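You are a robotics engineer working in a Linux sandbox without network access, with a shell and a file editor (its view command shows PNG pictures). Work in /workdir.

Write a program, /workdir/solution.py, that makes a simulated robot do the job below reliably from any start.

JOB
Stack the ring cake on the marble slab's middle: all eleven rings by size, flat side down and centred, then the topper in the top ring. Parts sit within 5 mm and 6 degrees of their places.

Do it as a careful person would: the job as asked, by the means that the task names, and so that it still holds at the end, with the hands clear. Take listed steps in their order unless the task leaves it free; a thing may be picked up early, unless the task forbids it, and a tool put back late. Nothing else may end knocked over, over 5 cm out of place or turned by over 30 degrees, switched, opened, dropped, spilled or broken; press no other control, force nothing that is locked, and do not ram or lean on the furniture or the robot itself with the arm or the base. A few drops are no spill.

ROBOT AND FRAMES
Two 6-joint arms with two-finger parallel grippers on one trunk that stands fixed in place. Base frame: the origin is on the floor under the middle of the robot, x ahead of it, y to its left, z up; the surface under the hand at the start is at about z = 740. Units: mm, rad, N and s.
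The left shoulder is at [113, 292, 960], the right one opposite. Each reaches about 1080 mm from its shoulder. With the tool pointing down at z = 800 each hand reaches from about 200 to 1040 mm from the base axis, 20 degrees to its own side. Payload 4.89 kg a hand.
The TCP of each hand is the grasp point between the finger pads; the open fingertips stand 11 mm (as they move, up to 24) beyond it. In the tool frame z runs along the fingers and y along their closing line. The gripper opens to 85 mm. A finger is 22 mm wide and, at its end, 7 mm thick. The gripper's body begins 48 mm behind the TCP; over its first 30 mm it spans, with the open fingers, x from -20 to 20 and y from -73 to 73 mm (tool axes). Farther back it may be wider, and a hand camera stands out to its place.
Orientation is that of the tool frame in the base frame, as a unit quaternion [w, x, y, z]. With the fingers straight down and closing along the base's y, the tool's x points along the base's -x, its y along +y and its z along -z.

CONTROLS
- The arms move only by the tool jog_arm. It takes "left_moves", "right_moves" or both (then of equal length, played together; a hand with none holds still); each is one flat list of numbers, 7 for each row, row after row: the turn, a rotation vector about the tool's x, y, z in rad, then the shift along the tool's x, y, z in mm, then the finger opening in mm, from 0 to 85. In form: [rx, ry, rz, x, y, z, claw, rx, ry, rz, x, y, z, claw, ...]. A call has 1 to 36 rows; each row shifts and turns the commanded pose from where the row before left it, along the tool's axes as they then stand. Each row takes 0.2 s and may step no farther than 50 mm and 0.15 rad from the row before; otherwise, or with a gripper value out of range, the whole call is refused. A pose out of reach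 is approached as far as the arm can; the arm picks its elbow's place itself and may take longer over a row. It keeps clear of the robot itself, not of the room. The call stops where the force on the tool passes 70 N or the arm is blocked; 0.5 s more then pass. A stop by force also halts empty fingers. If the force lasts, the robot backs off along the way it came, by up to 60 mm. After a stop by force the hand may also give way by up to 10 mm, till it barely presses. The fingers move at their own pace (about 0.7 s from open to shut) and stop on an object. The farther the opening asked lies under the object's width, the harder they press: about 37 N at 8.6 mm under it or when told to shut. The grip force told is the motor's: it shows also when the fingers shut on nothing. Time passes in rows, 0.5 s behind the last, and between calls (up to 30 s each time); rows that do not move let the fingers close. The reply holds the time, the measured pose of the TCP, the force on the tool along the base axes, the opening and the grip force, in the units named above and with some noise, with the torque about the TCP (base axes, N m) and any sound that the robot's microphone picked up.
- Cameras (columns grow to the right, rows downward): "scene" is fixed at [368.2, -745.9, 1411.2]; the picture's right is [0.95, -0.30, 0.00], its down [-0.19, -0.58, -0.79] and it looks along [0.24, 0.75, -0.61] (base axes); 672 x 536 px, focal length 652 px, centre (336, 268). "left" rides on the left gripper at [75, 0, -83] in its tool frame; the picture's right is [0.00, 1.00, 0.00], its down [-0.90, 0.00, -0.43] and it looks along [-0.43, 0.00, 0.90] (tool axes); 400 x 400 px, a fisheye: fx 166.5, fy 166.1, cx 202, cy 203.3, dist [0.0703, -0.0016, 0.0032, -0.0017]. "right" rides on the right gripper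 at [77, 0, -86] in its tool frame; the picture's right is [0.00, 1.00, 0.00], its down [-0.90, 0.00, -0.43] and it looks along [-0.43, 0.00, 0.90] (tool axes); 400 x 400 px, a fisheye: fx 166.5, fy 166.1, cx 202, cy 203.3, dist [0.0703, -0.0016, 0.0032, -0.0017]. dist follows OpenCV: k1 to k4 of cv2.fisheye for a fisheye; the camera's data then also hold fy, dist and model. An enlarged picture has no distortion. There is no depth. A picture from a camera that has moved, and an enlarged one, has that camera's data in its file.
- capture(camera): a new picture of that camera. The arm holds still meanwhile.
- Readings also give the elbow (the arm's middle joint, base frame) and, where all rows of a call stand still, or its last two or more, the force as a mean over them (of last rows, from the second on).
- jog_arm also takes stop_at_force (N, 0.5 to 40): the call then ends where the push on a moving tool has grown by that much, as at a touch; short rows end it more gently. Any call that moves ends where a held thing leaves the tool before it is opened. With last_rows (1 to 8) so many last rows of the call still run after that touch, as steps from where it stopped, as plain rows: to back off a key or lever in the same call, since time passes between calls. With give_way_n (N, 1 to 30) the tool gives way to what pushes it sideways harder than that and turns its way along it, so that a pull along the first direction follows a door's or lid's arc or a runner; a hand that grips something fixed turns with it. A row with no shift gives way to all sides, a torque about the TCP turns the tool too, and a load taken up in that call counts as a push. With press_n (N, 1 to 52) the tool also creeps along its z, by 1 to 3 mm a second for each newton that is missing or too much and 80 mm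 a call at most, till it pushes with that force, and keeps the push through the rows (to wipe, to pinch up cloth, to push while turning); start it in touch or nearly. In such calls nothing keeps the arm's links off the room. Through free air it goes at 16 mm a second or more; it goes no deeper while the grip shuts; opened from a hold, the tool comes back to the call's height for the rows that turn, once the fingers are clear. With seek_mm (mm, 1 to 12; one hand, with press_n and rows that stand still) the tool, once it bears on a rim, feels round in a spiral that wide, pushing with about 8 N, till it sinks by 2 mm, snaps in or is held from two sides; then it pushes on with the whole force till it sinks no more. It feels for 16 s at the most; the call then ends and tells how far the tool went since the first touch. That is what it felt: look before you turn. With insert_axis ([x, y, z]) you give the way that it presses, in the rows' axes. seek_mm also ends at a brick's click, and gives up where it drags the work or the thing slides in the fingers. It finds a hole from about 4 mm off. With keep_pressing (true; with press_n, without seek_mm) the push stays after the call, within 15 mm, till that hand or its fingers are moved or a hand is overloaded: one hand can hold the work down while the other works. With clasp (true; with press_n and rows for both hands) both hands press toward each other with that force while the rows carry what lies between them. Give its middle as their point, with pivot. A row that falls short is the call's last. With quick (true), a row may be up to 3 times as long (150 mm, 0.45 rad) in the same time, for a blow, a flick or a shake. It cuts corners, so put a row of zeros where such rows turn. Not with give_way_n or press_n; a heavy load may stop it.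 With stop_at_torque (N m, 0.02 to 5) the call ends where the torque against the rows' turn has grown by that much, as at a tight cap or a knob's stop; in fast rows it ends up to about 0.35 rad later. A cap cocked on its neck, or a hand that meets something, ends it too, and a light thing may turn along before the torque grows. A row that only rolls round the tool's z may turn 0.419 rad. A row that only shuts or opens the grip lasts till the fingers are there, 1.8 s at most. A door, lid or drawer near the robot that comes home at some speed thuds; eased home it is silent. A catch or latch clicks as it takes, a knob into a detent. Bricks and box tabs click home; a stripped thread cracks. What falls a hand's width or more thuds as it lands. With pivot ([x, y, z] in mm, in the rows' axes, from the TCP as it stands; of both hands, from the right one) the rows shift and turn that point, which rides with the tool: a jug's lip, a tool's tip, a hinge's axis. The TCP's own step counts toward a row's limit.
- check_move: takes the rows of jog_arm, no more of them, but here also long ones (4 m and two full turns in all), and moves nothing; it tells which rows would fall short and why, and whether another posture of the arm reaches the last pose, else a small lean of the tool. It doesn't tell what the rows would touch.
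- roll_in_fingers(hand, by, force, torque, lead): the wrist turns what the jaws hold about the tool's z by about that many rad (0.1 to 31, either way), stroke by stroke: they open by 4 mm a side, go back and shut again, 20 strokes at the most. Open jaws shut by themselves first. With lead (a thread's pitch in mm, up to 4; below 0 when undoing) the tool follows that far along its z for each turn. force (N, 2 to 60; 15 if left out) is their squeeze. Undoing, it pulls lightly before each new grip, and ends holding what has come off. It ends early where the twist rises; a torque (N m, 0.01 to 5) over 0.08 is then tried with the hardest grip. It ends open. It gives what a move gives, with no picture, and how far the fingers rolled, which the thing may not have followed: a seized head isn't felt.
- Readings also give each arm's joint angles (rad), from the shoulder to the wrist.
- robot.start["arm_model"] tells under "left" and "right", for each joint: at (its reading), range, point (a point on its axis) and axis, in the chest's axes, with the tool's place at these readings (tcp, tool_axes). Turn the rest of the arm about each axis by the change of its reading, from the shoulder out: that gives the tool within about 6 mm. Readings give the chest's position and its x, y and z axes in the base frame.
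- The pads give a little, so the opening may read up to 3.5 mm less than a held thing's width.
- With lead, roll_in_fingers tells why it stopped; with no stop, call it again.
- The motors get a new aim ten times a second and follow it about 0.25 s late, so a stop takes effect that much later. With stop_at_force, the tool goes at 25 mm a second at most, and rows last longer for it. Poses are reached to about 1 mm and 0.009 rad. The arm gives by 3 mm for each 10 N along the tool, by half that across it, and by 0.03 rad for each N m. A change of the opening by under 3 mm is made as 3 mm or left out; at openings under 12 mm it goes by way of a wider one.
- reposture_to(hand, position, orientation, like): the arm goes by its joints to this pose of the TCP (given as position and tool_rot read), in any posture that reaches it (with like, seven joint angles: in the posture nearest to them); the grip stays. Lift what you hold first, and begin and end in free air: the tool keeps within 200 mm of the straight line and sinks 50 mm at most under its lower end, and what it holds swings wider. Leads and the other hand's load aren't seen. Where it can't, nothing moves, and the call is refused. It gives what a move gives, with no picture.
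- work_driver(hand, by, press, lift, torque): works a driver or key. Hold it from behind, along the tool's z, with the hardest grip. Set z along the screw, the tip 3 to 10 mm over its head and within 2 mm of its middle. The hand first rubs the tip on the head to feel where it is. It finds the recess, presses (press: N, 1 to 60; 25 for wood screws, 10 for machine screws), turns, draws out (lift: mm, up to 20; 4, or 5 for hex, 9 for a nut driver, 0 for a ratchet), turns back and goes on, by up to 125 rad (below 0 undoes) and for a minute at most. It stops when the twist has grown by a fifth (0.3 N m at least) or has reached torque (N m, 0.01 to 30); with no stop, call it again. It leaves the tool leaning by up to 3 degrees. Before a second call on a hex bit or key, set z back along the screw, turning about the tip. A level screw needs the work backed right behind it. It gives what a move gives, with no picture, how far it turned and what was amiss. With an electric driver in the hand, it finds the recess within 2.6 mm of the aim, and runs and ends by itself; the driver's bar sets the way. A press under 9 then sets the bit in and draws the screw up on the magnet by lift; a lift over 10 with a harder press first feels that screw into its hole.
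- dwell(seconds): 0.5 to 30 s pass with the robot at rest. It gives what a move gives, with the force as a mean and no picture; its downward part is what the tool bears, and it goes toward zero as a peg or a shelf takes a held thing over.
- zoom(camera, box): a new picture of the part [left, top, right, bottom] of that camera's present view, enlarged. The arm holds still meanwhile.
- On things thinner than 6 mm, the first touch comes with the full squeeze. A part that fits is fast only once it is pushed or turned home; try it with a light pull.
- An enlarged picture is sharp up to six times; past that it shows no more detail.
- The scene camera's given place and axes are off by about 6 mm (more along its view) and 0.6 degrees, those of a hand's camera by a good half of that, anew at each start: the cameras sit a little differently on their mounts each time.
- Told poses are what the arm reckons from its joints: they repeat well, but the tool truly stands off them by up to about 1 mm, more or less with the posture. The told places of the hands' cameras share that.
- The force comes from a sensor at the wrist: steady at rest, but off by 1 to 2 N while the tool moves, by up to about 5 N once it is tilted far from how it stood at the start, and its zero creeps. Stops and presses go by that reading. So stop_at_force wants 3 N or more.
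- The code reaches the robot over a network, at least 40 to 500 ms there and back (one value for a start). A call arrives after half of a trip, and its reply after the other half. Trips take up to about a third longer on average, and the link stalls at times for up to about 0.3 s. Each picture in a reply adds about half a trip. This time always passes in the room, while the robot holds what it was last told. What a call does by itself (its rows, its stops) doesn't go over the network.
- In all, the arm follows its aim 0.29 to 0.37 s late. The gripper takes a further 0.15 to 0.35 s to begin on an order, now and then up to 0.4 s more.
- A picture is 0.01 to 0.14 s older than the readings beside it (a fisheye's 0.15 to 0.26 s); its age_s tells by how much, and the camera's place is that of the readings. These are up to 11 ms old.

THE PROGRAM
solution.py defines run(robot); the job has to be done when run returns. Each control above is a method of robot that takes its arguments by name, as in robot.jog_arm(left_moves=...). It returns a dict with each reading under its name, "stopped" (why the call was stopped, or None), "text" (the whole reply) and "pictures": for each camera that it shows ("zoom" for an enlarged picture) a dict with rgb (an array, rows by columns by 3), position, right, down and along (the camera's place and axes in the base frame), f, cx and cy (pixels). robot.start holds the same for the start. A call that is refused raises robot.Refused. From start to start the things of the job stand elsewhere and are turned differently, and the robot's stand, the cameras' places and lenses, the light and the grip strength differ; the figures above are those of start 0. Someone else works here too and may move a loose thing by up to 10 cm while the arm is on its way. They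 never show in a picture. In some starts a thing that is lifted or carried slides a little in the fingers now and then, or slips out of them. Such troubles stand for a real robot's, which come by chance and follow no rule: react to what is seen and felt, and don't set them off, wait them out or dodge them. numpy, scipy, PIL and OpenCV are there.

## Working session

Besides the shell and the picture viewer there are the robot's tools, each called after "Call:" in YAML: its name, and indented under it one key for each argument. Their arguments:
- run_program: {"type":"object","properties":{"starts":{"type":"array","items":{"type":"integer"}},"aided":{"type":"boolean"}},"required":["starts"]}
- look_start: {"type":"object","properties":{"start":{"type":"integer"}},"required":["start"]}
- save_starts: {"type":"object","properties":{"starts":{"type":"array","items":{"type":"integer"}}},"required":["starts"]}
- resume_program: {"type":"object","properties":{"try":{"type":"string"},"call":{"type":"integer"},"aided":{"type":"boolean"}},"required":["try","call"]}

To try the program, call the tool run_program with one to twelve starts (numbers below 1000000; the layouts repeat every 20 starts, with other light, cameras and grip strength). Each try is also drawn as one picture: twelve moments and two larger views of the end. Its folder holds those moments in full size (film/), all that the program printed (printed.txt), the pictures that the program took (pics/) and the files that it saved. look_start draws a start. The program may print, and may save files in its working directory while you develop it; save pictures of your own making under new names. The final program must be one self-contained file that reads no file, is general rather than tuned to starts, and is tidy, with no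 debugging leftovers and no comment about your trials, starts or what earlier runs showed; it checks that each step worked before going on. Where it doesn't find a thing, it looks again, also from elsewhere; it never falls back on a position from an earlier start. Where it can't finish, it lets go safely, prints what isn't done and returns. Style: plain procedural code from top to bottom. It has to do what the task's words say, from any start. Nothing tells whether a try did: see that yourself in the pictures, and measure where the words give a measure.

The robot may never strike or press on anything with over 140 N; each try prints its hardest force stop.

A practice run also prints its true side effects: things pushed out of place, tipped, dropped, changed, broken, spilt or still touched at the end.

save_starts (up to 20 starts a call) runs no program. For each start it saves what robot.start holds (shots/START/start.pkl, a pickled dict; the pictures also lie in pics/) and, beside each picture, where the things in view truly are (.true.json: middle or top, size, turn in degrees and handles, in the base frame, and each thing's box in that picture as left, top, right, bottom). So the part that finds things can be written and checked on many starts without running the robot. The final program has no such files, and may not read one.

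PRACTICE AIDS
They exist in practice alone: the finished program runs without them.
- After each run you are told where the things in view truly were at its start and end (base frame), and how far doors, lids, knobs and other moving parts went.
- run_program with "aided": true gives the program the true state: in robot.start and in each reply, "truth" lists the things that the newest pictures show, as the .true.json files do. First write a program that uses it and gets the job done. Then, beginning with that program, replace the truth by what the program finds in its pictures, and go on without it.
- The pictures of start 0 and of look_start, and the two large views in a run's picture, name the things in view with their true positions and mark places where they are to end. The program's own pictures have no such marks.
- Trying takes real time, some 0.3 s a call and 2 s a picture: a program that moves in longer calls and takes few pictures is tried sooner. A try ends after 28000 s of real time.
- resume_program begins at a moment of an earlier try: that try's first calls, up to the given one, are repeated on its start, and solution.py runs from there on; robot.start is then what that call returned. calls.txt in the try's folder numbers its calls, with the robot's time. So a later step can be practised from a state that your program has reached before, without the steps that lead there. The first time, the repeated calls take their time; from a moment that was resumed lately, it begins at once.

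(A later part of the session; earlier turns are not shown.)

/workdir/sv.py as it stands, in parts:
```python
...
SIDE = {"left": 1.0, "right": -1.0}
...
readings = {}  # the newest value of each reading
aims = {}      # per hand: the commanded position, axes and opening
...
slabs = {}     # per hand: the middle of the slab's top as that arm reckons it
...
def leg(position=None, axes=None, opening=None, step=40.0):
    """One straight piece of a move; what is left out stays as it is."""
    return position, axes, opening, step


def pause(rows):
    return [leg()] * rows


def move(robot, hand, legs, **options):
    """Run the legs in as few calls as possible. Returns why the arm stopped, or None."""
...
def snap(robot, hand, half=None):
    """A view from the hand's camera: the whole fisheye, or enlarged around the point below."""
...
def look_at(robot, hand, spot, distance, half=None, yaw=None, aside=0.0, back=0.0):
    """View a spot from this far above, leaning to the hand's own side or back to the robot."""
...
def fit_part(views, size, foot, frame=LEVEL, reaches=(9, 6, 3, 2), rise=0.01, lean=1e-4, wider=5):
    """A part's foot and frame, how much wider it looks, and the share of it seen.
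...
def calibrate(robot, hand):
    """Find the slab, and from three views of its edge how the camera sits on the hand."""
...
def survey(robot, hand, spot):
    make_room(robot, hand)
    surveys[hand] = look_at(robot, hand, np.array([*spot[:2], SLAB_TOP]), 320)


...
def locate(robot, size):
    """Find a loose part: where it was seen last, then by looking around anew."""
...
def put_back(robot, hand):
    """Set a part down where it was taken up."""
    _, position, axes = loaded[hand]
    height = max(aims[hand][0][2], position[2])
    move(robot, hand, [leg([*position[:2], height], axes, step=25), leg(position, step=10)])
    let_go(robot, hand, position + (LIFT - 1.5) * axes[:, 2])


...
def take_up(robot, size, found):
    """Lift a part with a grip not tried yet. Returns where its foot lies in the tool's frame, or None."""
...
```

```bash
cd /workdir && cat src/d_job.py
```

```text
# ---------------------------------------------------------------- finding things

def find_slab(robot, hand):
    """Look for the slab from several places. Returns the middle of its top, or None."""
    for x, y in ((600, 0), (750, 0), (450, 0), (600, 200), (600, -200)):
        view = look_at(robot, hand, np.array([x, y, stack_top()]), 220 if stacked else 320)
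        score, x, y = circles(view, "pale", SLAB_TOP, [(SLAB_RADIUS, 1)], 0.05)[0]
        log('  find_slab', score, x, y)
        if score > 0.42:
            return np.array([x, y, SLAB_TOP])
    return None


def calibrate(robot, hand):
    """Find the slab, and from three views of its edge how the camera sits on the hand."""
    make_room(robot, hand)
    for _ in range(3):
        middle = find_slab(robot, hand)
        if middle is None:
            continue
        views = [look_at(robot, hand, middle, distance, half, yaw)
                 for distance, half, yaw in ((200, 95, 1.3), (320, 75, 0.0), (200, 95, -1.3))]

        def shape(values):
            return np.array([*values[6:], SLAB_TOP]), LEVEL, [SLAB_OUTLINE], values[:6]
        values, share = fit(views, "pale", shape, [0] * 6 + [*middle[:2]],
                            [8] * 3 + [0.012] * 3 + [30] * 2, (25, 10, 4, 2.5), 0.015)
        log(hand, 'calib', values[:3], 1000 * values[3:6], 'share', share, err('marble', values[6:]))
        if share > 0.85:
            mounts[hand], slabs[hand] = values[:6], np.array([*values[6:], SLAB_TOP])
            return True
    return False


def view_stack(robot, hand):
    """Look straight down on the slab and note anew where it is. Returns the view, or None."""
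    make_room(robot, hand)
    middle = slabs[hand]
    for _ in range(3):
        view = look_at(robot, hand, middle, 370 + (stack_top() - SLAB_TOP) / 4, 55)
        seen, share = fit_slab(view, middle)
        log('  view_stack', seen - slabs[hand], share, err('marble', seen))
        if share > 0.4 and np.linalg.norm(seen - middle) < 8:
            shift = seen - slabs[hand]
            for each in SIDE if np.linalg.norm(shift) > 4 else [hand]:
                slabs[each] = slabs[each] + shift
            return view
        middle = find_slab(robot, hand)
        if middle is None:
            return None
    return None


def place_of(hand, size):
    """Where the foot of a part belongs. The topper follows the top ring."""
    place = slabs[hand] + RING_HEIGHT * PARTS.index(size) * UP
    return place + stacked[RINGS[-1]] - PEG * UP if size == TOPPER else place


def tilt_of(frame):
    return np.arccos(min(frame[2, 2], 1.0))


def hand_for(spot):
    return "left" if spot[1] > slabs["left"][1] else "right"


def is_stack_top(view, foot):
    """Whether the view shows the stack's top ring in the direction of this foot."""
    eye, top = camera_pose(view)[0], slabs[view["hand"]] + RING_HEIGHT * (len(stacked) - 0.5) * UP
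    sight = foot + RING_HEIGHT / 2 * UP - eye
    return bool(stacked) and np.linalg.norm(eye + sight * (top[2] - eye[2]) / sight[2] - top) < 10


def sightings(views, size, may_lie_high=True):
    """The feet and frames in which the views seem to show this part, the likeliest first."""
    found = []
    raised = [*(SHEET_FLOOR + np.array([12, 24, 40])), stack_top()] if may_lie_high else []
    for view in views:
        for score, spot in candidates(view, size, [SHEET_FLOOR]) + candidates(view, size, raised):
            doubt = min(spot[2] - SHEET_FLOOR, 30) / 150
            if size == TOPPER:
                found.append((score - doubt, spot, LEVEL))
                continue
            foot, frame, wider, share = fit_part([view], size, spot, lean=0.1)
            if share > 0.3 and abs(wider) < 7 and not is_stack_top(view, foot):
                found.append((share - abs(wider) / 20 - doubt, foot, frame))
        if may_lie_high and size != TOPPER:
            leaning = best_tilted([view], size, poses_against_stack(view["hand"], size))
            found += [(score - 0.35, foot, frame) for score, foot, frame in leaning if score > 0.75]
    return [item[1:] for item in best_apart(found)]


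def survey(robot, hand, spot):
    make_room(robot, hand)
    surveys[hand] = look_at(robot, hand, np.array([*spot[:2], SLAB_TOP]), 320)


def inspect(robot, size, spot):
    """Measure a loose part in three views. Returns the upright view, its foot and frame, or None."""
    hand = hand_for(spot)
    make_room(robot, hand)
    for _ in range(2):
        view = look_at(robot, hand, spot, 216, 80)
        poses = sightings([view], size)
        if not poses:
            log('  inspect: nothing at', spot)
            return None
        aimed, spot = spot, poses[0][0]
        if np.linalg.norm((spot - aimed)[:2]) < 20:
            break
    views = [view] + look_aslant(robot, hand, spot, 216)
    if size == TOPPER:
        fits = [fit_part(views, size, foot, rise=20) for foot, _ in poses[:2]]
    else:
        tilted = best_tilted(views, size, poses_around(spot))[0][1:]
        fits = [fit_pose(views, size, foot, frame) for foot, frame in poses[:2] + [tilted]]
    foot, frame, wider, share = max(fits, key=lambda result: result[3] - abs(result[2]) / 20)
    log('  inspect', size, hand, foot, 'tilt %.1f wider %.1f share %.2f' % (np.degrees(tilt_of(frame)), wider, share), err3(size, foot, frame))
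    if share < (0.6 if tilt_of(frame) < 0.6 else 0.5) or abs(wider) > 4.5:
        return None
    if tilt_of(frame) * size / 2 < 2.5 and abs(foot[2] - SHEET_FLOOR) < 2.5:
        foot, frame = np.array([*foot[:2], SHEET_FLOOR]), LEVEL
    return view, foot, frame


def lies_flat(hand, size, foot, frame):
    """Whether a part lies level at the height of its place."""
    return tilt_of(frame) * size / 2 < 4.5 and abs(foot[2] - place_of(hand, size)[2]) < 5


def inspect_top(robot, hand, size):
    """Measure a part on top of the stack. Returns the upright view, its foot and frame, or None."""
    view = view_stack(robot, hand)
    if view is None:
        return None
    place = place_of(hand, size)
    views = look_aslant(robot, hand, place, 240)
    if size == TOPPER:
        plan = fit_part([view], size, place)[0]
        foot, frame, wider, share = fit_part(views, size, plan, rise=10)
    else:
        plan, wider, share = fit_hole(view, size, place)
        log('  flat', plan - place, 'wider %.1f share %.2f' % (wider, share), off(size))
        if share < 0.5 or abs(wider) > 4:
            plan = place + fit_icing(views, size, place)[0]
        foot, frame, wider, share = fit_pose(views, size, plan, LEVEL)
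    log('  seat', foot - place, 'tilt %.1f wider %.1f share %.2f' % (np.degrees(tilt_of(frame)), wider, share), off(size))
    if share < 0.6 or abs(wider) > 5:
        return None
    if lies_flat(hand, size, foot, frame):
        return view, np.array([*(plan + foot)[:2] / 2, place[2]]), LEVEL
    return view, foot, frame


def shifted_rings(robot, hand, sizes, most):
    """How far these rings lie off their places, for those that are off by more than most.

    A ring whose icing does not show has slid under the one above, away from the robot.
    """
    middle = slabs[hand] + RING_HEIGHT * len(stacked) / 2 * UP
    views = [look_at(robot, hand, middle, 260, 80, 0.0, aside, 0.57) for aside in (0.48, -0.48)]
    fits = {size: fit_icing(views, size, place_of(hand, size)) for size in sizes}
    log('  sound', ' '.join('%d:%.0f,%.0f/%d' % (d, *f[0][:2], 1000 * f[1]) for d, f in fits.items()))
    return {size: shift if contrast > 0.028 else np.array([22.0, 0.0, 0.0])
            for size, (shift, contrast) in fits.items() if np.linalg.norm(shift) > most}


def locate(robot, size):
    """Find a loose part: where it was seen last, then by looking around anew."""
    spot = last_seen.get(size)
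    if spot is None:
        spot = next((foot for foot, _ in sightings(surveys.values(), size, False)), None)
    found = None if spot is None else inspect(robot, size, spot)
    if found:
        return found
    hands = sorted(SIDE, key=lambda hand: spot is not None and hand != hand_for(spot))
    for ahead, aside in ((0, 170), (40, 300), (-150, 150), (120, 100), (140, 330)):
        for hand in hands:
            survey(robot, hand, slabs[hand][:2] + (ahead, SIDE[hand] * aside))
            for foot, _ in sightings([surveys[hand]], size)[:2]:
                found = inspect(robot, size, foot)
                if found:
                    return found
    return None


# ---------------------------------------------------------------- gripping

def grips_for(size):
    """The grips for a part, the gentlest first. The last one has a finger outside the part.

    A grip gives how far from the part's axis the TCP goes and three openings: clear of the
    part, nearly touching it, and holding it.
    """
    if size == TOPPER:
        return [dict(kind="around", offset=0.0, clear=50.0, near=44.0, tight=34.0)]
    around = dict(kind="around", offset=0.0, clear=size + 14.0, near=size + 6.0, tight=0.8 * size + 5)
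    if size < 70:
        return [around]
    hole = np.sqrt((size / 2 - WALL) ** 2 - FINGER_HALF_WIDTH ** 2)
    span, wall = 2 * (hole - FINGER_THICKNESS), size / 2 - hole
    spread = dict(kind="spread", offset=0.0, clear=span - 13, near=span - 4, tight=span + 8)
    pinches = [dict(kind="pinch", offset=hole + wall / 2, clear=wall + 9, near=wall + 3,
                    tight=17 - size / 50 - extra) for extra in (0, 0.2, 0.2, 0.4, 0.4)]
    if spread["tight"] > 85:
        return pinches
    return [spread] * 6 + [pinches[0] if size > 70 else around]


def axes_along(direction):
    """Fingers down and closing along this direction, with the camera on the robot's side."""
    return pointing_down(np.arctan2(direction[1], direction[0]) % np.pi - np.pi / 2)


def free_direction(view, size, foot, frame, grip, tried):
    """The untried direction from the part's axis in which fingers and hand have the most room.

    A pinch holds best on a lobe of the wall or midway between two.
    """
    hand, offset, opening = view["hand"], grip["offset"], grip["clear"]
    angles = np.radians(np.arange(0, 360, 5))
    if grip["kind"] == "pinch":
        angles = lobe_angle(view, size, foot, frame) + np.radians(np.arange(0, 360, 22.5) - 1)
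    outward = np.stack([np.cos(angles), np.sin(angles), 0 * angles], 1)
    across = np.cross(UP, outward)
    depth, side = (grid.ravel() for grid in np.meshgrid(np.arange(0, 27, 2), np.arange(-18, 19, 3)))
    weight = np.tile(np.where((depth < 17) & (np.abs(side) < 14), 1.0, 0.3), 2)
    if grip["kind"] == "spread":
        depth = depth / 2
    along = np.concatenate([offset + opening / 2 + depth, offset - opening / 2 - depth])
    points = along[:, None] * outward[:, None] + np.tile(side, 2)[:, None] * across[:, None]
    eye, axes = camera_pose(view)
    clutter = 0
    for measure, scale in (("warm", 0.1), ("light", 1.0)):
        seen = sample(view, measure, (foot + points @ frame.T - eye) @ axes)
        clutter += np.nan_to_num(np.minimum(np.abs(seen - np.nanmedian(seen)) / scale, 1), nan=0.3)
    cost = clutter @ weight / weight.sum()
    cost += 0.02 * SIDE[hand] * outward[:, 1] if offset else 0.05 * np.abs(outward[:, 0])
    for direction in tried:
        if offset:
            cost += 0.2 * (outward @ direction < 0.5) + 0.1 * (outward @ direction > np.cos(0.13))
        else:
            cost += np.abs(outward @ direction) > np.cos(0.13)
    for k, direction in enumerate(outward):
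        position, axes = foot + frame @ (offset * direction + 20 * UP), frame @ axes_along(direction)
        cost[k] += 3 * (len(stacked) > 0 and stack_clearance(hand, position, axes) < 12)
        cost[k] += max(0, overreach(hand, position + LIFT * frame @ UP, axes)) / 10
        cost[k] += max(0, SHEET_FLOOR + 50 - (position + HAND_CORNERS[:5] @ axes.T)[:, 2].min()) / 30
    return outward[cost.argmin()]


def let_go(robot, hand, position):
    """Lower a loaded hand gently toward this position, open it and draw it up."""
    grip, up = loaded[hand][0], -aims[hand][1][:, 2]
    st = move(robot, hand, [leg(position + 7 * up, step=5), leg(position, step=2), leg()], stop_at_force=5)
    log('  down', st, aims[hand][0] - position, readings[hand + '_ft_force'], wf(hand))
    move(robot, hand, [leg(opening=grip["clear"]), leg(), leg(aims[hand][0] + 50 * up, step=12)])
    del loaded[hand]


def put_back(robot, hand):
    """Set a part down where it was taken up."""
    _, position, axes = loaded[hand]
    height = max(aims[hand][0][2], position[2])
    move(robot, hand, [leg([*position[:2], height], axes, step=25), leg(position, step=10)])
    let_go(robot, hand, position + (LIFT - 1.5) * axes[:, 2])


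def has_slipped(hand):
    """Whether a pinch has lost its ring. The other grips are too light to tell by their force."""
    return loaded[hand][0]["kind"] == "pinch" and readings[hand + "_finger_force"] < 0.6


def settle(robot, hand):
    """Wait until the fingers press steadily."""
    for _ in range(8):
        before = readings[hand + "_gripper_width"]
        readings.update(robot.dwell(seconds=1.0))
        log('  settle', wf(hand))
        if (abs(readings[hand + "_gripper_width"] - before) < 0.5
                and readings[hand + "_finger_force"] > 0.6):
            return


def squeeze(robot, hand, grip):
    """Tighten a pinch until it is firm, yet short of denting the cake."""
    opening = grip["tight"] - 1.2
    for _ in range(3):
        move(robot, hand, [leg(opening=grip["near"]), leg(opening=opening)] + pause(3))
        replies = [robot.dwell(seconds=0.5) for _ in range(3)]
        excess = np.mean([reply[hand + "_gripper_width"] for reply in replies]) - grip["tight"]
        force = max(reply[hand + "_finger_force"] for reply in replies)
        log('  squeeze', opening, excess + grip["tight"], force)
        if excess < 0.15 or force > 8:
            return
        opening -= min(1.5 * excess, 1.0)


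def pick(robot, hand, size, foot, frame, grip, outward):
    """Take a part up. Returns where its foot then lies in the tool's frame, or None."""
    axes, up = frame @ axes_along(outward), frame @ UP
    spot = foot + grip["offset"] * frame @ outward
    clear, near, tight = grip["clear"], grip["near"], grip["tight"]

    def tips_at(height, opening):
        return spot + (height + tip_reach(opening)) * up

    height = TOPPER_HEIGHT if size == TOPPER else RING_HEIGHT
    if move(robot, hand, way_to(hand, tips_at(height + 12, clear), axes, clear) + pause(3)):
        return None
    lies_low = foot[2] < SHEET_FLOOR + 3 and tilt_of(frame) < 0.05
    seen, _, wider, share = fit_part([snap(robot, hand, tag='last')], size, foot, frame, (6, 3, 2))
    log('  last', grip['kind'], 'dir %.0f' % np.degrees(np.arctan2(outward[1], outward[0])), phase(size, outward), seen - foot, 'wider %.1f share %.2f' % (wider, share), err(size, seen))
    if lies_low and (share < 0.3 or np.linalg.norm(seen - foot) > 4):
        return None
    move(robot, hand, [leg(tips_at(height + 3, clear))])
    level = 11.0 if size == TOPPER else -5.0 if lies_low else 0.5 if grip["kind"] == "spread" else 2.5
    touched = move(robot, hand, [leg(tips_at(level, clear), step=2), leg()], stop_at_force=4)
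    reached = (aims[hand][0] - tips_at(0, clear)) @ up
    log('  floor', touched is not None, reached)
    if touched and reached > max(level, 0) + 3:
        return None
    floor = reached if touched and lies_low else 0.0
    level = reached + 0.4 if touched else max(level, 0.4)
    position = tips_at(level, min(near, tight))
    move(robot, hand, [leg(tips_at(level, min(clear, tight))), leg(opening=near)])
    if grip["kind"] == "pinch":
        squeeze(robot, hand, grip)
    elif grip["kind"] == "spread":
        move(robot, hand, [leg(position), leg(), leg(opening=tight)])
    else:
        move(robot, hand, [leg(opening=tight)])
        settle(robot, hand)
    stopped = move(robot, hand, [leg(position + 4 * up), leg(position + LIFT * up, step=10)] + pause(3))
    log('  lifted', stopped, wf(hand))
    return None if stopped else axes.T @ (foot + floor * up - position)


def is_held(view, size, grip, held):
    """Whether the part hangs in the fingers as it should."""
    hand = view["hand"]
    if grip["kind"] == "pinch":
        return not has_slipped(hand) and fit_droop(view, size, held) < 0.17
    position, axes = measured_pose(hand)
    foot = position + axes @ held
    seen, frame, _, share = fit_part([view], size, foot, axes @ pointing_down(), (4, 3, 2), 2, 0.05, 1)
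    log('  is_held', axes.T @ (seen - foot), 'share', share)
    return share > 0.35 or grip["kind"] == "around" and readings[hand + "_finger_force"] > 0.6


# ---------------------------------------------------------------- stacking

def carry(robot, hand, size, grip, held):
    """Bring a held part over its seat. Returns the hand's position that seats it, or None."""
    pinched = grip["kind"] == "pinch"
    level = axes_along(aims[hand][1][:, 1])
    # A pinched ring is held with its far side a little raised, and high enough to sag safely.
    axes = level @ turn([-np.sign(held[1]) * 0.045 * pinched, 0, 0])
    margin = 0.45 * size if pinched else 30
    for _ in range(3):
        position = aims[hand][0]
        goal = place_of(hand, size) - axes @ (held * (1, 0, 1)) - level[:, 1] * held[1] + INJECT(size)
        above = goal + margin * UP
        back = (position - above) * (1, 1, 0)
        beside = above + back * min(1, (SLAB_RADIUS + size / 2) / max(np.linalg.norm(back), 1))
        clear = max(position[2], SHEET_FLOOR + 20 + margin + held[2])
        CARRYING(grip)
        stopped = move(robot, hand, [leg([*position[:2], clear], step=15),
                                     leg([*beside[:2], max(clear, above[2])], step=25),
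                                     leg(axes=axes), leg(above, step=20)] + pause(3))
        view = snap(robot, hand, tag='over')
        log('  over', stopped, wf(hand), inhand(hand, size), off(size))
        if stopped or pinched and not is_held(view, size, grip, held):
            return None
        seen, share = fit_slab(view, slabs[hand], (5, 3, 2.5))
        log('  slab check', seen - slabs[hand], share)
        if share > 0.2 and np.linalg.norm(seen - slabs[hand]) < 4:
            return goal
        if view_stack(robot, hand) is None:
            return None
    return None


def nudge(robot, hand, size, offset, top_offset, give):
    """Slide a ring of the stack onto its place with the pad of one finger, which sinks in by give.

    The other finger goes into the hole of the topmost ring, or beyond a small one.
    """
    miss = np.linalg.norm(offset)
    outward, start = offset / miss, size / 2 + miss + 5
    opening = min(85, start - top_offset @ outward - 7) if PARTS[len(stacked)] >= 70 else 85
    centre = place_of(hand, size) - opening / 2 * outward + (4 + tip_reach(opening)) * UP
    above = np.array([*(centre + start * outward)[:2], stack_top() + 55])
    move(robot, hand, way_to(hand, above, axes_along(outward), opening) + pause(1))
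    if not move(robot, hand, [leg(centre + start * outward, step=5)], stop_at_force=4):
        move(robot, hand, [leg(centre + (size / 2 - give) * outward, step=2), leg()], stop_at_force=8)
    log('  nudged', readings['stopped'], readings[hand + '_ft_force'])
    clear = aims[hand][0] + 3 * outward
    move(robot, hand, [leg(clear), leg([*clear[:2], above[2]], step=15)])


def straighten(robot, hand, top_offset):
    """Push back a ring that has shifted under the topmost part. Returns whether there was one."""
    shifted = stacked and shifted_rings(robot, hand, list(stacked)[-2:], 4.5)
    if shifted:
        size = max(shifted)
        log('  STRAIGHTEN', size, off(size))
        nudge(robot, hand, size, shifted[size], top_offset, 0.015 * size)
        stacked[size] = np.zeros(3)
    return bool(shifted)


def take_up(robot, size, found):
    """Lift a part with a grip not tried yet. Returns where its foot lies in the tool's frame, or None."""
    view, foot, frame = found
    hand, grips = view["hand"], grips_for(size)
    tried = [way for spot, way in attempts.setdefault(size, []) if np.linalg.norm(spot - foot) < 15]
    grip = grips[len(tried) % len(grips)]
    outward = free_direction(view, size, foot, frame, grip, tried)
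    attempts[size].append((foot, outward))
    held = pick(robot, hand, size, foot, frame, grip, outward)
    if held is None:
        move(robot, hand, [leg(opening=grip["clear"])])
        return None
    loaded[hand] = (grip, *aims[hand][:2])
    view = snap(robot, hand, tag='held')
    log('  held', inhand(hand, size), 'expected', held)
    if not is_held(view, size, grip, held):
        log('  PUT BACK')
        put_back(robot, hand)
        return None
    return held


def set_on_stack(robot, hand, size, held):
    grip = loaded[hand][0]
    goal = carry(robot, hand, size, grip, held)
    if goal is not None:
        let_go(robot, hand, goal + 3.5 * UP)
    elif has_slipped(hand):
        log('  LOST')
        move(robot, hand, [leg(opening=grip["clear"])])
        del loaded[hand]
    else:
        log('  PUT BACK')
        put_back(robot, hand)


def add_part(robot, size):
    """Put one part on the stack, trying again whenever a step fails. Returns whether it sits there."""
    hand, pushed = None, None
    repairs, nudges, give = 0, 0, 0.012 * size
    for _ in range(24):
        on_place = hand and inspect_top(robot, hand, size)
        found = on_place or locate(robot, size)
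        if not found:
            return False
        view, foot, frame = found
        hand, last_seen[size] = view["hand"], foot
        offset = (foot - place_of(hand, size)) * (1, 1, 0)
        miss = np.linalg.norm(offset)
        seated = miss < 25 and lies_flat(hand, size, foot, frame)
        if seated and repairs < 4 and straighten(robot, hand, offset):
            repairs += 1
        elif seated and on_place and miss < (2.8 if nudges < 4 and size != TOPPER else 4):
            stacked[size] = offset
            return True
        elif seated and size != TOPPER:
            if nudges:
                give += np.clip(offset @ pushed, -2, 2)
            pushed = offset / miss
            nudge(robot, hand, size, offset, offset, give)
            nudges += 1
        else:
            held = take_up(robot, size, found)
            if held is not None:
                set_on_stack(robot, hand, size, held)
            elif foot[2] < SLAB_TOP + 5:
                hand = None
    return False


def build_cake(robot):
    """Stack all parts. Returns what went wrong, or None."""
    for hand in ("right", "left"):
        if not calibrate(robot, hand):
            return "the marble slab was not found"
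        survey(robot, hand, slabs[hand][:2] + (40, SIDE[hand] * 290))
    for size in PARTS:
        log('==', size)
        if not add_part(robot, size):
            log('GAVE UP')
            return "a part could not be found or seated"
    return None


def run(robot):
    readings.update(robot.start)
    for hand in SIDE:
        aims[hand] = (*measured_pose(hand), 85.0)
        mounts[hand] = np.zeros(6)
    try:
        problem = build_cake(robot)
    except robot.Refused as refusal:
        problem = f"a call was refused ({refusal})"
    for hand in SIDE:
        try:
            if hand in loaded:
                put_back(robot, hand)
            park(robot, hand)
        except robot.Refused as refusal:
            print(f"The {hand} hand could not be drawn back: {refusal}")
    if problem:
        missing = ["topper" if size == TOPPER else f"{size} mm ring"
                   for size in PARTS if size not in stacked]
        print(f"Not finished: {problem}. Not stacked: {', '.join(missing)}.")
    else:
        print("The cake is stacked.")
```

```bash
cd /workdir && cat src/c_see.py
```

```text
# ---------------------------------------------------------------- seeing

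def view_of(picture, hand):
    """A picture with the colour measures that tell cake and chocolate from the rest."""
    view = dict(picture, hand=hand)
    rgb = cv2.GaussianBlur(np.asarray(picture["rgb"], np.float32), (0, 0), 0.7)
    red, green, blue = cv2.split(rgb)
    total = red + green + blue + 30
    view["warm"] = (red - blue) / total
    view["pale"] = -view["warm"]
    view["amber"] = (red - blue) / 255
    view["cocoa"] = 2 * (red - 2 * green + blue) / total
    view["light"] = np.log(total)
    view["icing"] = cv2.morphologyEx(view["pale"], cv2.MORPH_TOPHAT, np.ones((7, 7)))
    return view


def snap(robot, hand, half=None):
    """A view from the hand's camera: the whole fisheye, or enlarged around the point below."""
    if half is None:
        return view_of(robot.capture(camera=hand)["pictures"][hand], hand)
    u, v = PIXEL_BELOW_CAMERA
    reply = robot.zoom(camera=hand, box=[u - half, v - half, u + half, v + half])
    return view_of(reply["pictures"]["zoom"], hand)


def easy_yaw(hand, spot):
    """A turn of the hand that keeps the TCP within reach while its camera is over a far spot."""
    ahead, aside = spot[0] - SHOULDER[0], spot[1] - SIDE[hand] * SHOULDER[1]
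    return 0.0 if np.hypot(ahead + CAMERA_IN_TOOL[0], aside) < 720 else -1.5 * np.sign(aside)


def look_at(robot, hand, spot, distance, half=None, yaw=None, aside=0.0, back=0.0):
    """View a spot from this far above, leaning to the hand's own side or back to the robot."""
    yaw = easy_yaw(hand, spot) if yaw is None else yaw
    tip = turn([-SIDE[hand] * aside, -back, 0])
    axes = tip @ pointing_down(yaw)
    goal = spot + distance * tip @ UP - axes @ CAMERA_IN_TOOL
    while stacked and stack_clearance(hand, goal, axes) < 40:
        goal = goal + 10 * tip @ UP
    move(robot, hand, way_to(hand, goal, axes, None if hand in loaded else 85) + pause(3))
    return snap(robot, hand, half)


def look_aslant(robot, hand, spot, distance):
    """Two slanting views. The arm leans away from the stack, or, far out, away from the walls."""
    side = 1 if abs(spot[1] - slabs[hand][1]) < 170 else -1
    return [look_at(robot, hand, spot, distance, 80, 0.0, side * aside, back)
            for aside, back in ((0.48, 0.15), (-0.15, 0.5))]


def camera_pose(view, mount=None):
    mount = mounts[view["hand"]] if mount is None else mount
    axes = np.stack([view["right"], view["down"], view["along"]], 1)
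    return np.asarray(view["position"], float) + axes @ mount[:3], axes @ turn(mount[3:])


def sample(view, measure, points):
    """A colour measure at points given in the camera's frame; NaN outside the picture."""
    x, y, z = np.moveaxis(points, -1, 0)
    if view.get("dist") is not None:
        radius = np.hypot(x, y) + 1e-9
        angle = np.arctan2(radius, z)
        bent = angle * np.polyval([*view["dist"][::-1], 1], angle ** 2)
        scale = np.where(angle < 1.3, bent / radius, 1e3)
    else:
        scale = 1 / np.maximum(z, 1e-3)
    u = view["cx"] - 0.5 + view["f"] * scale * x
    v = view["cy"] - 0.5 + (view.get("fy") or view["f"]) * scale * y
    return cv2.remap(view[measure], u.astype(np.float32), v.astype(np.float32),
                     cv2.INTER_LINEAR, borderValue=float("nan"))


def circles(view, measure, height, rims, least_step):
    """The best places, as (score, x, y), for concentric rims (radius, side) at this height.

    The score is the share of the rims across which the measure falls toward their side.
    """
    cell = 1.5
    eye, axes = camera_pose(view)
    steps = np.arange(-200, 201) * cell
    x, y = np.meshgrid(eye[0] + steps, eye[1] + steps)
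    plan = sample(view, measure, (np.dstack([x, y, np.full_like(x, height)]) - eye) @ axes)
    plan = cv2.GaussianBlur(plan, (0, 0), 1.0)
    slope = np.nan_to_num(np.gradient(plan)[::-1])
    slope /= np.maximum(cv2.dilate(np.hypot(*slope), np.ones((7, 7))), least_step / 5)
    span = int(max(radius for radius, _ in rims) / cell) + 4
    offset = np.array(np.meshgrid(*[np.arange(-span, span + 1) * cell] * 2))
    distance = np.hypot(*offset) + 1e-6
    kernel = np.zeros_like(offset)
    for radius, side in rims:
        band = np.exp(-0.5 * ((distance - radius) / 1.2) ** 2)
        kernel -= side * band / band.sum() * offset / distance / len(rims)
    score = sum(cv2.filter2D(s.astype(np.float32), -1, k.astype(np.float32),
                             borderType=cv2.BORDER_CONSTANT) for s, k in zip(slope, kernel))
    found = []
    for _ in range(4):
        best = np.unravel_index(score.argmax(), score.shape)
        found.append((float(score[best]), x[best], y[best]))
        score[np.hypot(x - x[best], y - y[best]) < 20] = -1
    return found


def outlines(size):
    """The outlines of a part, with heights counted from its foot."""
    if size == TOPPER:
        return [(np.array([13.0, 18.0, 24.0]), np.array([17.0, 18.0, 16.5]), 1)]
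    heights, inset = np.array([0.0, 6.0, 12.0, 16.0]), np.array([0.0, 0.4, 1.5, 3.5])
    return [(heights, size / 2 - inset, 1), (heights, size / 2 - WALL + inset, -1)]


def candidates(view, size, heights):
    """The best (score, foot) of this part in a view, if it lies at one of these heights."""
    if size == TOPPER:
        measure, middle, rims = "cocoa", 18, [(TOPPER / 2, 1)]
    else:
        measure, middle, rims = "warm", 8, [(size / 2, 1), (size / 2 - WALL, -1)]
    found = [(score, np.array([x, y, height])) for height in heights
             for score, x, y in circles(view, measure, height + middle, rims, 0.1) if score > 0.15]
    return best_apart(found)[:4]


def best_apart(items):
    """Items (score, place, ...) by falling score, without those close to a better one."""
    kept = []
    for item in sorted(items, key=lambda item: -item[0]):
        if all(np.linalg.norm((item[1] - other[1])[:2]) > 15 for other in kept):
            kept.append(item)
    return kept


def best_tilted(views, size, poses):
    """Improve rough poses of a ring (middle, tilt) by trial. Returns the best (score, foot, frame).

    The score tells how clearly a band of cake runs along the ring's wall in the views.
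    """
    angles = np.arange(32) * np.pi / 16
    circle = np.stack([np.cos(angles), np.sin(angles), 0 * angles], 1)
    for spread in (1.0, 0.7, 0.5, 0.3, 0.0):
        frames = turn(poses[:, 3:] @ np.eye(2, 3))
        spokes = circle @ frames.transpose(0, 2, 1)
        wall = poses[:, None, :3] + (size - WALL) / 2 * spokes
        scores = np.minimum(off_stack(views[0]["hand"], wall).min(1) + 5, 0) / 20
        for view in views:
            eye, axes = camera_pose(view)
            points = (wall - eye) @ axes
            across = np.cross(np.roll(spokes, 8, 1) @ axes, points)
            across /= np.linalg.norm(across, axis=2, keepdims=True)
            a, b, c, d = (sample(view, "amber", points + k * across) for k in (-11, -5, 5, 11))
            steps = np.nan_to_num(np.clip(np.array([b - a, c - d]) / 0.12, -0.5, 1))
            scores += steps.mean((0, 2)) / len(views)
        best = np.argsort(-scores)[:200]
        found = [(scores[k], poses[k, :3] - RING_HEIGHT / 2 * frames[k, :, 2], frames[k]) for k in best]
        poses = np.repeat(poses[best], 20, 0)
        poses += spread * random.normal(0, [3, 3, 3, 0.1, 0.1], poses.shape)
    return best_apart(found)[:2]


def poses_against_stack(hand, size):
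    """Rough poses of a ring that stands on the table or the slab and leans on the stack."""
    bearing, distance, floor, tilt = random.uniform(
        [0, 50, SHEET_FLOOR - 4, 0.1], [2 * np.pi, SLAB_RADIUS + size / 2, SLAB_TOP + 2, 1.2], (30000, 4)).T
    x, y, _ = slabs[hand]
    return np.stack([x + distance * np.cos(bearing), y + distance * np.sin(bearing),
                     floor + size / 2 * np.sin(tilt) + RING_HEIGHT / 2 * np.cos(tilt),
                     -tilt * np.sin(bearing), tilt * np.cos(bearing)], 1)


def poses_around(spot):
    return random.uniform([-20, -20, -10, -0.9, -0.9], [20, 20, 35, 0.9, 0.9], (20000, 5)) + [*spot, 0, 0]


def trace(view, measure, origin, frame, outline, reach, least_step, mount=None, shoulders=False):
    """Rays, in the camera's frame, to the strongest edge near an outline on each of 120 spokes.

    With shoulders, only those spokes are used on which the ray slants away from the face, so
    that neither the icing nor a ring below makes the edge. Their number is returned too.
    """
    eye, axes = camera_pose(view, mount)
    local_eye = np.linalg.solve(frame, eye - origin)
    angles = np.arange(120) * 2 * np.pi / 120
    spokes = np.stack([np.cos(angles), np.sin(angles), 0 * angles], 1)
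    heights, radii, side = outline
    gain = local_eye[2] / (local_eye[2] - heights)
    centres = local_eye[:2] * (1 - gain[:, None])
    along = spokes[:, :2] @ centres.T
    cuts = along + np.sqrt(np.maximum(along ** 2 - (centres ** 2).sum(1) + (radii * gain) ** 2, 0))
    expected = side * np.max(side * cuts, 1)
    slant = side * (expected - spokes @ local_eye) / local_eye[2]
    used = slant > (-np.inf if not shoulders else 0.3 if side > 0 else 0.07)

    def rays_at(offsets):
        points = spokes[:, None] * (expected[:, None] + side * offsets)[..., None]
        return (points @ frame.T + origin - eye) @ axes

    pitch, width = 0.25, 6
    offsets = np.arange(-reach - 1.5, reach + 1.6, pitch)
    sums = np.pad(np.cumsum(sample(view, measure, rays_at(offsets)), 1), ((0, 0), (1, 0)))
    drop = (2 * sums[:, width:-width] - sums[:, :-2 * width] - sums[:, 2 * width:]) / width
    in_view = np.isfinite(drop).all(1)
    drop = np.nan_to_num(drop)
    best = drop.argmax(1)
    inside = (best > 0) & (best < drop.shape[1] - 1)
    best = np.clip(best, 1, drop.shape[1] - 2)
    before, peak, after = (drop[np.arange(120), best + k] for k in (-1, 0, 1))
    fine = np.clip(0.5 * (before - after) / np.minimum(before - 2 * peak + after, -1e-9), -1, 1)
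    rays = rays_at((offsets[0] + (best + fine + width - 0.5) * pitch)[:, None])[:, 0]
    return rays[used & in_view & inside & (peak > least_step)], used.sum()


def misses(view, rays, origin, frame, outline, mount=None):
    """By how many mm each ray passes clear of an outline."""
    eye, axes = camera_pose(view, mount)
    to_local = np.linalg.inv(frame)
    eye, rays = to_local @ (eye - origin), rays @ (to_local @ axes).T
    heights, radii, side = outline
    run_out = (heights - eye[2]) / rays[:, 2:]
    distance = np.hypot(eye[0] + run_out * rays[:, :1], eye[1] + run_out * rays[:, 1:2])
    return np.min(side * (distance - radii), 1)


def fit(views, measure, shape, guess, slack, reaches, least_step, shoulders=False):
    """Fit shape(values) -> (origin, frame, outlines, mount) to the edges in the views.

    Each value may stray from its guess by about its slack. Returns the values and the share of
    the outlines that the edges bear out.
    """
    guess, slack = np.array(guess, float), np.array(slack, float)
    values = guess

    def errors(trial):
        origin, frame, lines, mount = shape(trial)
        return np.concatenate([misses(view, rays, origin, frame, lines[k], mount)
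                               for view, k, rays, _ in edges])

    def softened(trial, scale):
        miss = errors(trial)
        miss = np.sign(miss) * scale * np.sqrt(np.log1p((miss / scale) ** 2))
        return np.concatenate([miss, (trial - guess) / slack])

    for reach in reaches:
        origin, frame, lines, mount = shape(values)
        edges = [(view, k, *trace(view, measure, origin, frame, line, reach, least_step, mount,
                                  shoulders))
                 for view in views for k, line in enumerate(lines)]
        values = least_squares(softened, values, args=(max(0.6, reach / 6),), x_scale=slack,
                               max_nfev=40).x
    return values, np.sum(np.abs(errors(values)) < 1.5) / max(sum(edge[3] for edge in edges), 1)


def fit_slab(view, guess, reaches=(8, 3, 2.5)):
    def shape(values):
        return np.array([*values, guess[2]]), LEVEL, [SLAB_OUTLINE], None
    values, share = fit([view], "pale", shape, guess[:2], [30, 30], reaches, 0.015)
    return np.array([*values, guess[2]]), share


def fit_part(views, size, foot, frame=LEVEL, reaches=(9, 6, 3, 2), rise=0.01, lean=1e-4, wider=5):
    """A part's foot and frame, how much wider it looks, and the share of it seen.

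    Its height, tilt and width may stray from the guess by about rise, lean and wider.
    """
    def shape(values):
        lines = [(heights, radii + values[5] / 2 + side * values[6], side)
                 for heights, radii, side in outlines(size)]
        return foot + values[:3], turn([*values[3:5], 0]) @ frame, lines, None
    values, share = fit(views, "cocoa" if size == TOPPER else "warm", shape, np.zeros(7),
                        [30, 30, rise, lean, lean, wider, 2], reaches, 0.03)
    return *shape(values)[:2], values[5], share


def oval(along, across):
    """The stretch of a ring that is slightly out of round."""
    return np.array([[1 + along, across, 0], [across, 1 - along, 0], [0, 0, 1]])


def fit_pose(views, size, foot, frame):
    """A ring's foot and frame from its shoulders, how much wider it looks, and the share seen."""
    def shape(values):
        lines = [(heights, radii + values[5] / 2, side) for heights, radii, side in outlines(size)]
        return foot + values[:3], turn([*values[3:5], 0]) @ frame @ oval(*values[6:]), lines, None
    values, share = fit(views, "amber", shape, np.zeros(8), [30, 30, 20, 0.2, 0.2, 5, 0.003, 0.003],
                        (8, 5, 3, 2), 0.04, shoulders=True)
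    return foot + values[:3], turn([*values[3:5], 0]) @ frame, values[5], share


def fit_hole(view, size, guess):
    """The foot of the stack's top ring from its hole, how much wider that looks, and the share seen."""
    heights, radii, side = outlines(size)[1]

    def shape(values):
        lines = [(heights, radii + values[2], side)]
        return np.array([*values[:2], guess[2]]), oval(*values[3:]), lines, None
    values, share = fit([view], "amber", shape, [*guess[:2], 1, 0, 0], [30, 30, 2, 0.003, 0.003],
                        (min(14, radii[0] - 2), 6, 3, 2), 0.05)
    return np.array([*values[:2], guess[2]]), 2 * (values[2] - 1), share


def fit_icing(views, size, foot):
    """How far a ring's wavy line of icing lies off this foot, and how clearly it shows there."""
    steps = np.arange(-24.0, 25)
    shifts = np.stack([grid.ravel() for grid in np.meshgrid(steps, steps, 0)], 1)
    waves, phases = round(0.15 * size + 0.75), np.arange(12)[:, None] * np.pi / 6
    scores = 0
    for view in views:
        eye, axes = camera_pose(view)
        angles = np.arctan2(eye[1] - foot[1], eye[0] - foot[0]) + np.linspace(-1.1, 1.1, 80)
        heights = 8.3 + 5.4 * np.sin(waves * angles + phases)
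        radii = np.interp(heights, *outlines(size)[0][:2]) + 0.5
        line = foot + np.stack([radii * np.cos(angles), radii * np.sin(angles), heights], 2)
        points = ((line - eye) @ axes + (shifts @ axes)[:, None, None]).reshape(-1, len(angles), 3)
        scores += np.nan_to_num(sample(view, "icing", points)).mean(1).reshape(len(shifts), -1)
    contrast = (scores.max(1) - scores.mean(1)) / len(views)
    return shifts[contrast.argmax()], contrast.max()


def lobe_angle(view, size, foot, frame):
    """A ring's wall has eight faint lobes. Returns the angle of one in the ring's frame."""
    eye, axes = camera_pose(view)
    local_eye, wave = frame.T @ (eye - foot), 0
    for outline in outlines(size):
        rays, _ = trace(view, "amber", foot, frame, outline, 3, 0.03)
        bulge = outline[2] * misses(view, rays, foot, frame, outline)
        rays = rays @ axes.T @ frame
        x, y, _ = (local_eye - rays * local_eye[2] / rays[:, 2:]).T
        phases = np.outer(np.arctan2(y, x), [0, 1, 2, 3, 4, 8])
        terms = np.hstack([np.cos(phases), np.sin(phases)])
        weights = np.ones(len(rays))
        for _ in range(4):
            parts = np.linalg.lstsq(terms * weights[:, None], bulge * weights, rcond=1e-3)[0]
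            weights = 1 / np.hypot(1, (bulge - terms @ parts) / 0.25)
        wave += parts[5] + 1j * parts[11]
    return np.angle(wave) / 8


def fit_droop(view, size, held):
    """The angle by which the far side of a pinched ring hangs down."""
    position, axes = measured_pose(view["hand"])
    half_height = RING_HEIGHT / 2 * UP

    def shape(values):
        droop, roll, slide, squash, blur = values
        frame = turn([droop, roll, 0]) @ np.diag([1, squash, -1])
        foot = [slide, 0, held[2]] - half_height + frame @ ([0, held[1], 0] - half_height)
        lines = [(h, radii + side * blur, side) for h, radii, side in outlines(size)]
        return position + axes @ foot, axes @ frame, lines, None
    fits = [fit([view], "warm", shape, [np.sign(held[1]) * droop, 0, 0, 0.8, 0],
                [0.2, 0.05, 1.5, 0.1, 0.5], (12, 8, 4, 2.5), 0.03) for droop in (0.0, 0.25)]
    values, _ = max(fits, key=lambda result: result[1])
    log('  droop', [('%.2f %.2f %.1f %.2f %.1f' % tuple(v), '%.2f' % sh) for v, sh in fits])
    return values[0] * np.sign(held[1])
```

```bash
cd /workdir && cat src/z_dev.py; cat mk.sh mkfinal.py sm.sh lg.sh; echo ------; cat exp_lv.py; echo ------; cat exp_wedge.py
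```

```text
# ================================================================ development only
import pickle
np.set_printoptions(precision=1, suppress=True, linewidth=200)
LOG = open('log.txt', 'w'); TRUTH = {}; SHOTS = []
def log(*a): print(*[('%.2f' % v if isinstance(v, float) else v) for v in a], file=LOG, flush=True)
def learn(reply):
    for t in reply.get('truth', []):
        if t['name'] == 'cake ring': TRUTH[int(np.ceil(max(t['size'][:2]) / 10 - 0.15) * 10)] = t
        elif t['name'].startswith('choc'): TRUTH[TOPPER] = t
        else: TRUTH[t['name'].split()[0]] = t
def err(size, foot):
    return 'err %s' % (foot[:2] - TRUTH[size]['centre'][:2]) if size in TRUTH else ''
def phase(size, u):
    return 'ph %.0f' % ((np.degrees(np.arctan2(u[1], u[0])) - TRUTH[size]['yaw'] + 11.25) % 22.5 - 11.25) if size in TRUTH else ''
def wf(h): return 'w%s F%s' % (readings[h + '_gripper_width'], readings[h + '_finger_force'])
def inhand(h, size):
    if size not in TRUTH: return ''
    t = TRUTH[size]; p, R, _ = aims[h]
    return 'true %s tilt %s size %s' % (R.T @ (t['centre'] - p), t['tilt'], t['size'])
def off(size):
    if size not in TRUTH: return ''
    t = TRUTH[size]
    return 'off %s z %s tilt %s' % (np.subtract(t['centre'][:2], TRUTH['marble']['centre'][:2]), t['foot_top_z'], t['tilt'])
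class Spy:
    def __init__(self, robot): self.robot = robot
    def __getattr__(self, name):
        thing = getattr(self.robot, name)
        if name not in ('capture', 'zoom'): return thing
        def call(**kw):
            reply = thing(**kw); learn(reply); return reply
        return call
_snap = snap
def snap(robot, hand, half=None, tag=''):
    import inspect as I
    view = _snap(robot, hand, half)
    SHOTS.append(dict(tag=tag or '/'.join(f.function for f in I.stack()[1:3]), hand=hand, pic={k: v for k, v in view.items() if k not in ('warm', 'pale', 'cocoa', 'light', 'amber')},
                      aim=aims[hand], pose=measured_pose(hand), mount=mounts[hand], slab=slabs.get(hand), stacked=dict(stacked), truth=dict(TRUTH),
                      w=readings[hand + '_gripper_width'], F=readings[hand + '_finger_force']))
    return view
_run = run
def run(robot):
    learn(robot.start)
    try: _run(Spy(robot))
    finally:
        log('clock', readings['clock'], 'pictures', len(SHOTS))
        pickle.dump(SHOTS, open('shots.pkl', 'wb'))
RNG = np.random.default_rng(1)
def INJECT(size): return np.zeros(3)
def err3(size, foot, frame):
    if size not in TRUTH: return ''
    t = TRUTH[size]; h = TOPPER_HEIGHT if size == TOPPER else RING_HEIGHT
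    return 'err %s tt %s' % (foot + frame @ UP * h / 2 - t['centre'], t['tilt'])
DROP = dict(p=0.0, grip=None)
def CARRYING(grip):
    if RNG.random() < DROP['p']: DROP['grip'] = grip
def spy_jog(self, **kw):
    grip, DROP['grip'] = DROP['grip'], None
    if grip:
        key = [k for k in kw if k.endswith('_moves')][0]; rows = np.array(kw[key]).reshape(-1, 7)
        k = RNG.integers(0, len(rows) - 4); log('  INJECTED drop at row', k, 'of', len(rows))
        rows[k:k + 4, 6] = grip['near']; kw[key] = [float(v) for v in rows.ravel()]
    return self.robot.jog_arm(**kw)
Spy.jog_arm = spy_jog
_move = move
def move(robot, hand, legs, **options):
    st = _move(robot, hand, legs, **options)
    if st and 'as much as was asked' not in st and 'left the tool' not in st:
        import inspect as I
        log('  MOVE FAILED in', I.stack()[1].function, st[:150], aims[hand][0], readings['text'][:300].replace('\n', ' '))
    return st
OFF = dict(p=0.0)
def INJECT(size):
    if size == TOPPER or RNG.random() >= OFF['p']: return np.zeros(3)
    a, r = RNG.uniform(0, 6.3), RNG.uniform(3, 8); log('  INJECTED offset', r * np.array([np.cos(a), np.sin(a)]))
    return r * np.array([np.cos(a), np.sin(a), 0])
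_run2 = run
def run(robot):
    global RNG
    RNG = np.random.default_rng(int(abs(sum(robot.start['left_position']) * 10)))
    _run2(robot)
SHIFT = dict(p=0.0, now=None, sizes=[], r=(6, 14))
_INJECT = INJECT
def INJECT(size):
    if size in SHIFT['sizes'] or size != TOPPER and RNG.random() < SHIFT['p']:
        if size in SHIFT['sizes']: SHIFT['sizes'].remove(size)
        a, r = RNG.uniform(0, 6.3), RNG.uniform(*SHIFT['r']); log('  INJECTED shift', r * np.array([np.cos(a), np.sin(a)])); SHIFT['now'] = size
        return r * np.array([np.cos(a), np.sin(a), 0])
    return _INJECT(size)
_inspect_top = inspect_top
def inspect_top(robot, hand, size):
    found = _inspect_top(robot, hand, size)
    if SHIFT['now'] == size:
        SHIFT['now'] = None
        if abs(TRUTH[size]['foot_top_z'][0] - place_of(hand, size)[2]) > 3: return found
        SHIFT['skip'] = bool(stacked)
        return dict(hand=hand), place_of(hand, size), LEVEL
    return found

_straighten = straighten
def straighten(robot, hand, o):
    return False if SHIFT.pop('skip', 0) else _straighten(robot, hand, o)
cd /workdir; cat src/[a-y]_*.py > sv.py; cat src/*_*.py > solution.py; python3 -m py_compile solution.py
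import re,glob,py_compile
s=''.join(open(f).read() for f in sorted(glob.glob('/workdir/src/[a-y]_*.py')))
s=re.sub(r'(?m)^ *(log|CARRYING)\(.*\n','',s)
s=s.replace(' + INJECT(size)','').replace('    st = move(','    move(')
s=re.sub(r", tag='\w+'",'',s)
open('/workdir/solution.py','w').write(s); py_compile.compile('/workdir/solution.py',doraise=True)
for r in runs/$1_*; do r=${r#runs/}; printf "$r "; sh lg.sh $r | awk '/^==/{printf " %s:", $2} /inspect/{printf "i"} /^ last/{printf "P"} /PUT BACK/{printf "b"} /LOST/{printf "L"} /STRAIGHTEN/{printf "S"} /INJECTED shift/{printf "#"} /LEFT/{printf "l"} /nudged/{printf "n"} /^ seat/{printf "s"} /^ flat/{printf "f"} /^ over/{printf "o"} /INJECTED drop/{printf "*"} /INJECTED off/{printf "+"} /MOVE FAILED/{printf "!"} /GAVE/{printf " GAVEUP"}' | sed 's/iPofs\( \|$\)/.\1/g'; echo; done
# lg.sh run [from-size [to-size]]
awk -v a="== $2" -v b="== $3" 'BEGIN{p=(a=="== ")} $0==a{p=1} $0==b{p=0} p' runs/$1/log.txt | grep -v "view_stack\|slab check\|droop\|settle\|  floor\|lifted None\|find_slab" | sed 's/stopped in row \([0-9]*\) ([a-z]* hand): the force on the tool changed.*went/TOUCH\1/; s/stopped in row \([0-9]*\) ([a-z]* hand): the held thing left the tool; the commanded pose is now the measured one/LEFT\1/; s/size \[[^]]*\]//; s/expected.*//; s/  */ /g' | cut -c1-125
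------

LEVEL_FOR = {150: 11.4, 140: 11.6, 130: 11.8}
CYCLES = 2
NOW = {}
def squeeze(robot, hand, grip):
    c = LEVEL_FOR[NOW['size']]
    for i in range(CYCLES):
        move(robot, hand, [leg(opening=grip["near"]), leg(opening=c)])
        rs = [dict(readings)] + [robot.dwell(seconds=0.5) for _ in range(6)]
        w = np.array([r[hand + '_gripper_width'] for r in rs]); F = np.array([r[hand + '_finger_force'] for r in rs])
        boom = np.ptp(w[1:]) > 1.0 or F[1:].max() > 12 or w.max() > 16.5 or F[0] > 20
        log('  cycle', NOW['size'], c, w, F)
        print('%.1f/%.1f%s' % (w[-3:].mean(), F[-3:].mean(), '!' * int(boom)), end=' ')
        if boom: break
def build_cake(robot):
    for hand in ("right", "left"):
        move(robot, hand, [leg(opening=0.0)]); r = robot.dwell(seconds=1.0); print(r[hand + '_finger_force'], end=' ')
        calibrate(robot, hand)
        survey(robot, hand, slabs[hand][:2] + (40, SIDE[hand] * 290))
    for size in (150, 140, 130):
        NOW['size'] = size; print('\n', size, end=': ')
        found = locate(robot, size); hand = found[0]['hand']
        held = take_up(robot, size, found)
        print('held' if held is not None else 'NOT', end=' ')
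        if held is not None: put_back(robot, hand)
        view = look_at(robot, hand, found[1], 216, 80)
        print('wider %.1f' % (fit_part([view], size, found[1])[2] - fit_part([found[0]], size, found[1])[2]), end='')
    print()
------
import numpy as np
H='right'
def run(robot):
    def jog(rows,**k):
        return robot.jog_arm(**{H+'_moves':[float(v) for row in rows for v in row]},**k)
    def s(r): return 'z%.1f w%.1f/%.1f f%s%s'%(r[H+'_position'][2],r[H+'_gripper_width'],r[H+'_finger_force'],r[H+'_ft_force'],'!' if r['stopped'] else '')
    c=14.0
    r=jog([[0]*6+[c]]*3); print(s(r))
    for i in range(9):
        r=jog([[0,0,0,0,0,0.5,c]]*4); print(s(r))
        if r[H+'_position'][2]<768.9: break
    print(s(robot.dwell(seconds=1.5)))
    r=jog([[0,0,0,0,0,-4,c]]+[[0,0,0,0,0,-7.75,c]]*4+[[0]*6+[c]]*3); print('lift',s(r))
    for i in range(3):
        r=robot.dwell(seconds=4); p=robot.capture(camera=H)
        print(s(r),[(x['centre'],x['tilt']) for x in p['truth'] if x['name']=='cake ring' and 135<max(x['size'])<146])
```

```bash
cd /workdir && cat > exp_wg.py <<'EOF'

GAP_FOR = {150: 13.0, 140: 13.0, 130: 13.0}
NOW = {}
def squeeze(robot, hand, grip):
    c = GAP_FOR[NOW['size']]
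    low, axes, _ = aims[hand]; up = -axes[:, 2]
    z0 = readings[hand + '_position'][2]
    move(robot, hand, [leg(low + 14 * up, step=5)] + pause(2) + [leg(opening=c)] + pause(2))
    r = robot.dwell(seconds=0.5); w0 = r[hand + '_gripper_width']; f0 = r[hand + '_ft_force'][2]
    tr = []
    for h in (9, 6, 3, 0, -1, -2, -3, -4, -5):
        move(robot, hand, [leg(low + h * up, step=1)])
        z = readings[hand + '_position'][2] - z0
        tr.append('%.1f:%.1f/%.1f/%.0f' % (z, readings[hand + '_gripper_width'], readings[hand + '_finger_force'], readings[hand + '_ft_force'][2] - f0))
        if z < 0.6: break
    log('  wedge', w0, tr)
    print('w0 %.1f' % w0, tr[-1], end=' ')
    move(robot, hand, [leg(low)])
def build_cake(robot):
    for hand in ("right", "left"):
        move(robot, hand, [leg(opening=0.0)]); r = robot.dwell(seconds=1.0); print(r[hand + '_finger_force'], end=' ')
        calibrate(robot, hand)
        survey(robot, hand, slabs[hand][:2] + (40, SIDE[hand] * 290))
    for size in (150, 140, 130):
        NOW['size'] = size; print('\n', size, end=': ')
        found = locate(robot, size); hand = found[0]['hand']
        held = take_up(robot, size, found)
        print('held' if held is not None else 'NOT', end=' ')
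        if held is not None:
            rs = [robot.dwell(seconds=1.0) for _ in range(6)]
            log('  hold', [(r[hand + '_gripper_width'], r[hand + '_finger_force']) for r in rs])
            snap(robot, hand); print('w%.1f/%.1f tilt %s' % (rs[-1][hand + '_gripper_width'], rs[-1][hand + '_finger_force'], TRUTH[size]['tilt']), end=' ')
            put_back(robot, hand)
        view = look_at(robot, hand, found[1], 216, 80)
        print('wider %.1f' % (fit_part([view], size, found[1])[2] - fit_part([found[0]], size, found[1])[2]), end='')
    print()
EOF
sh mk.sh && cat exp_wg.py >> solution.py && python3 -m py_compile solution.py
```

```text
(no output)
```

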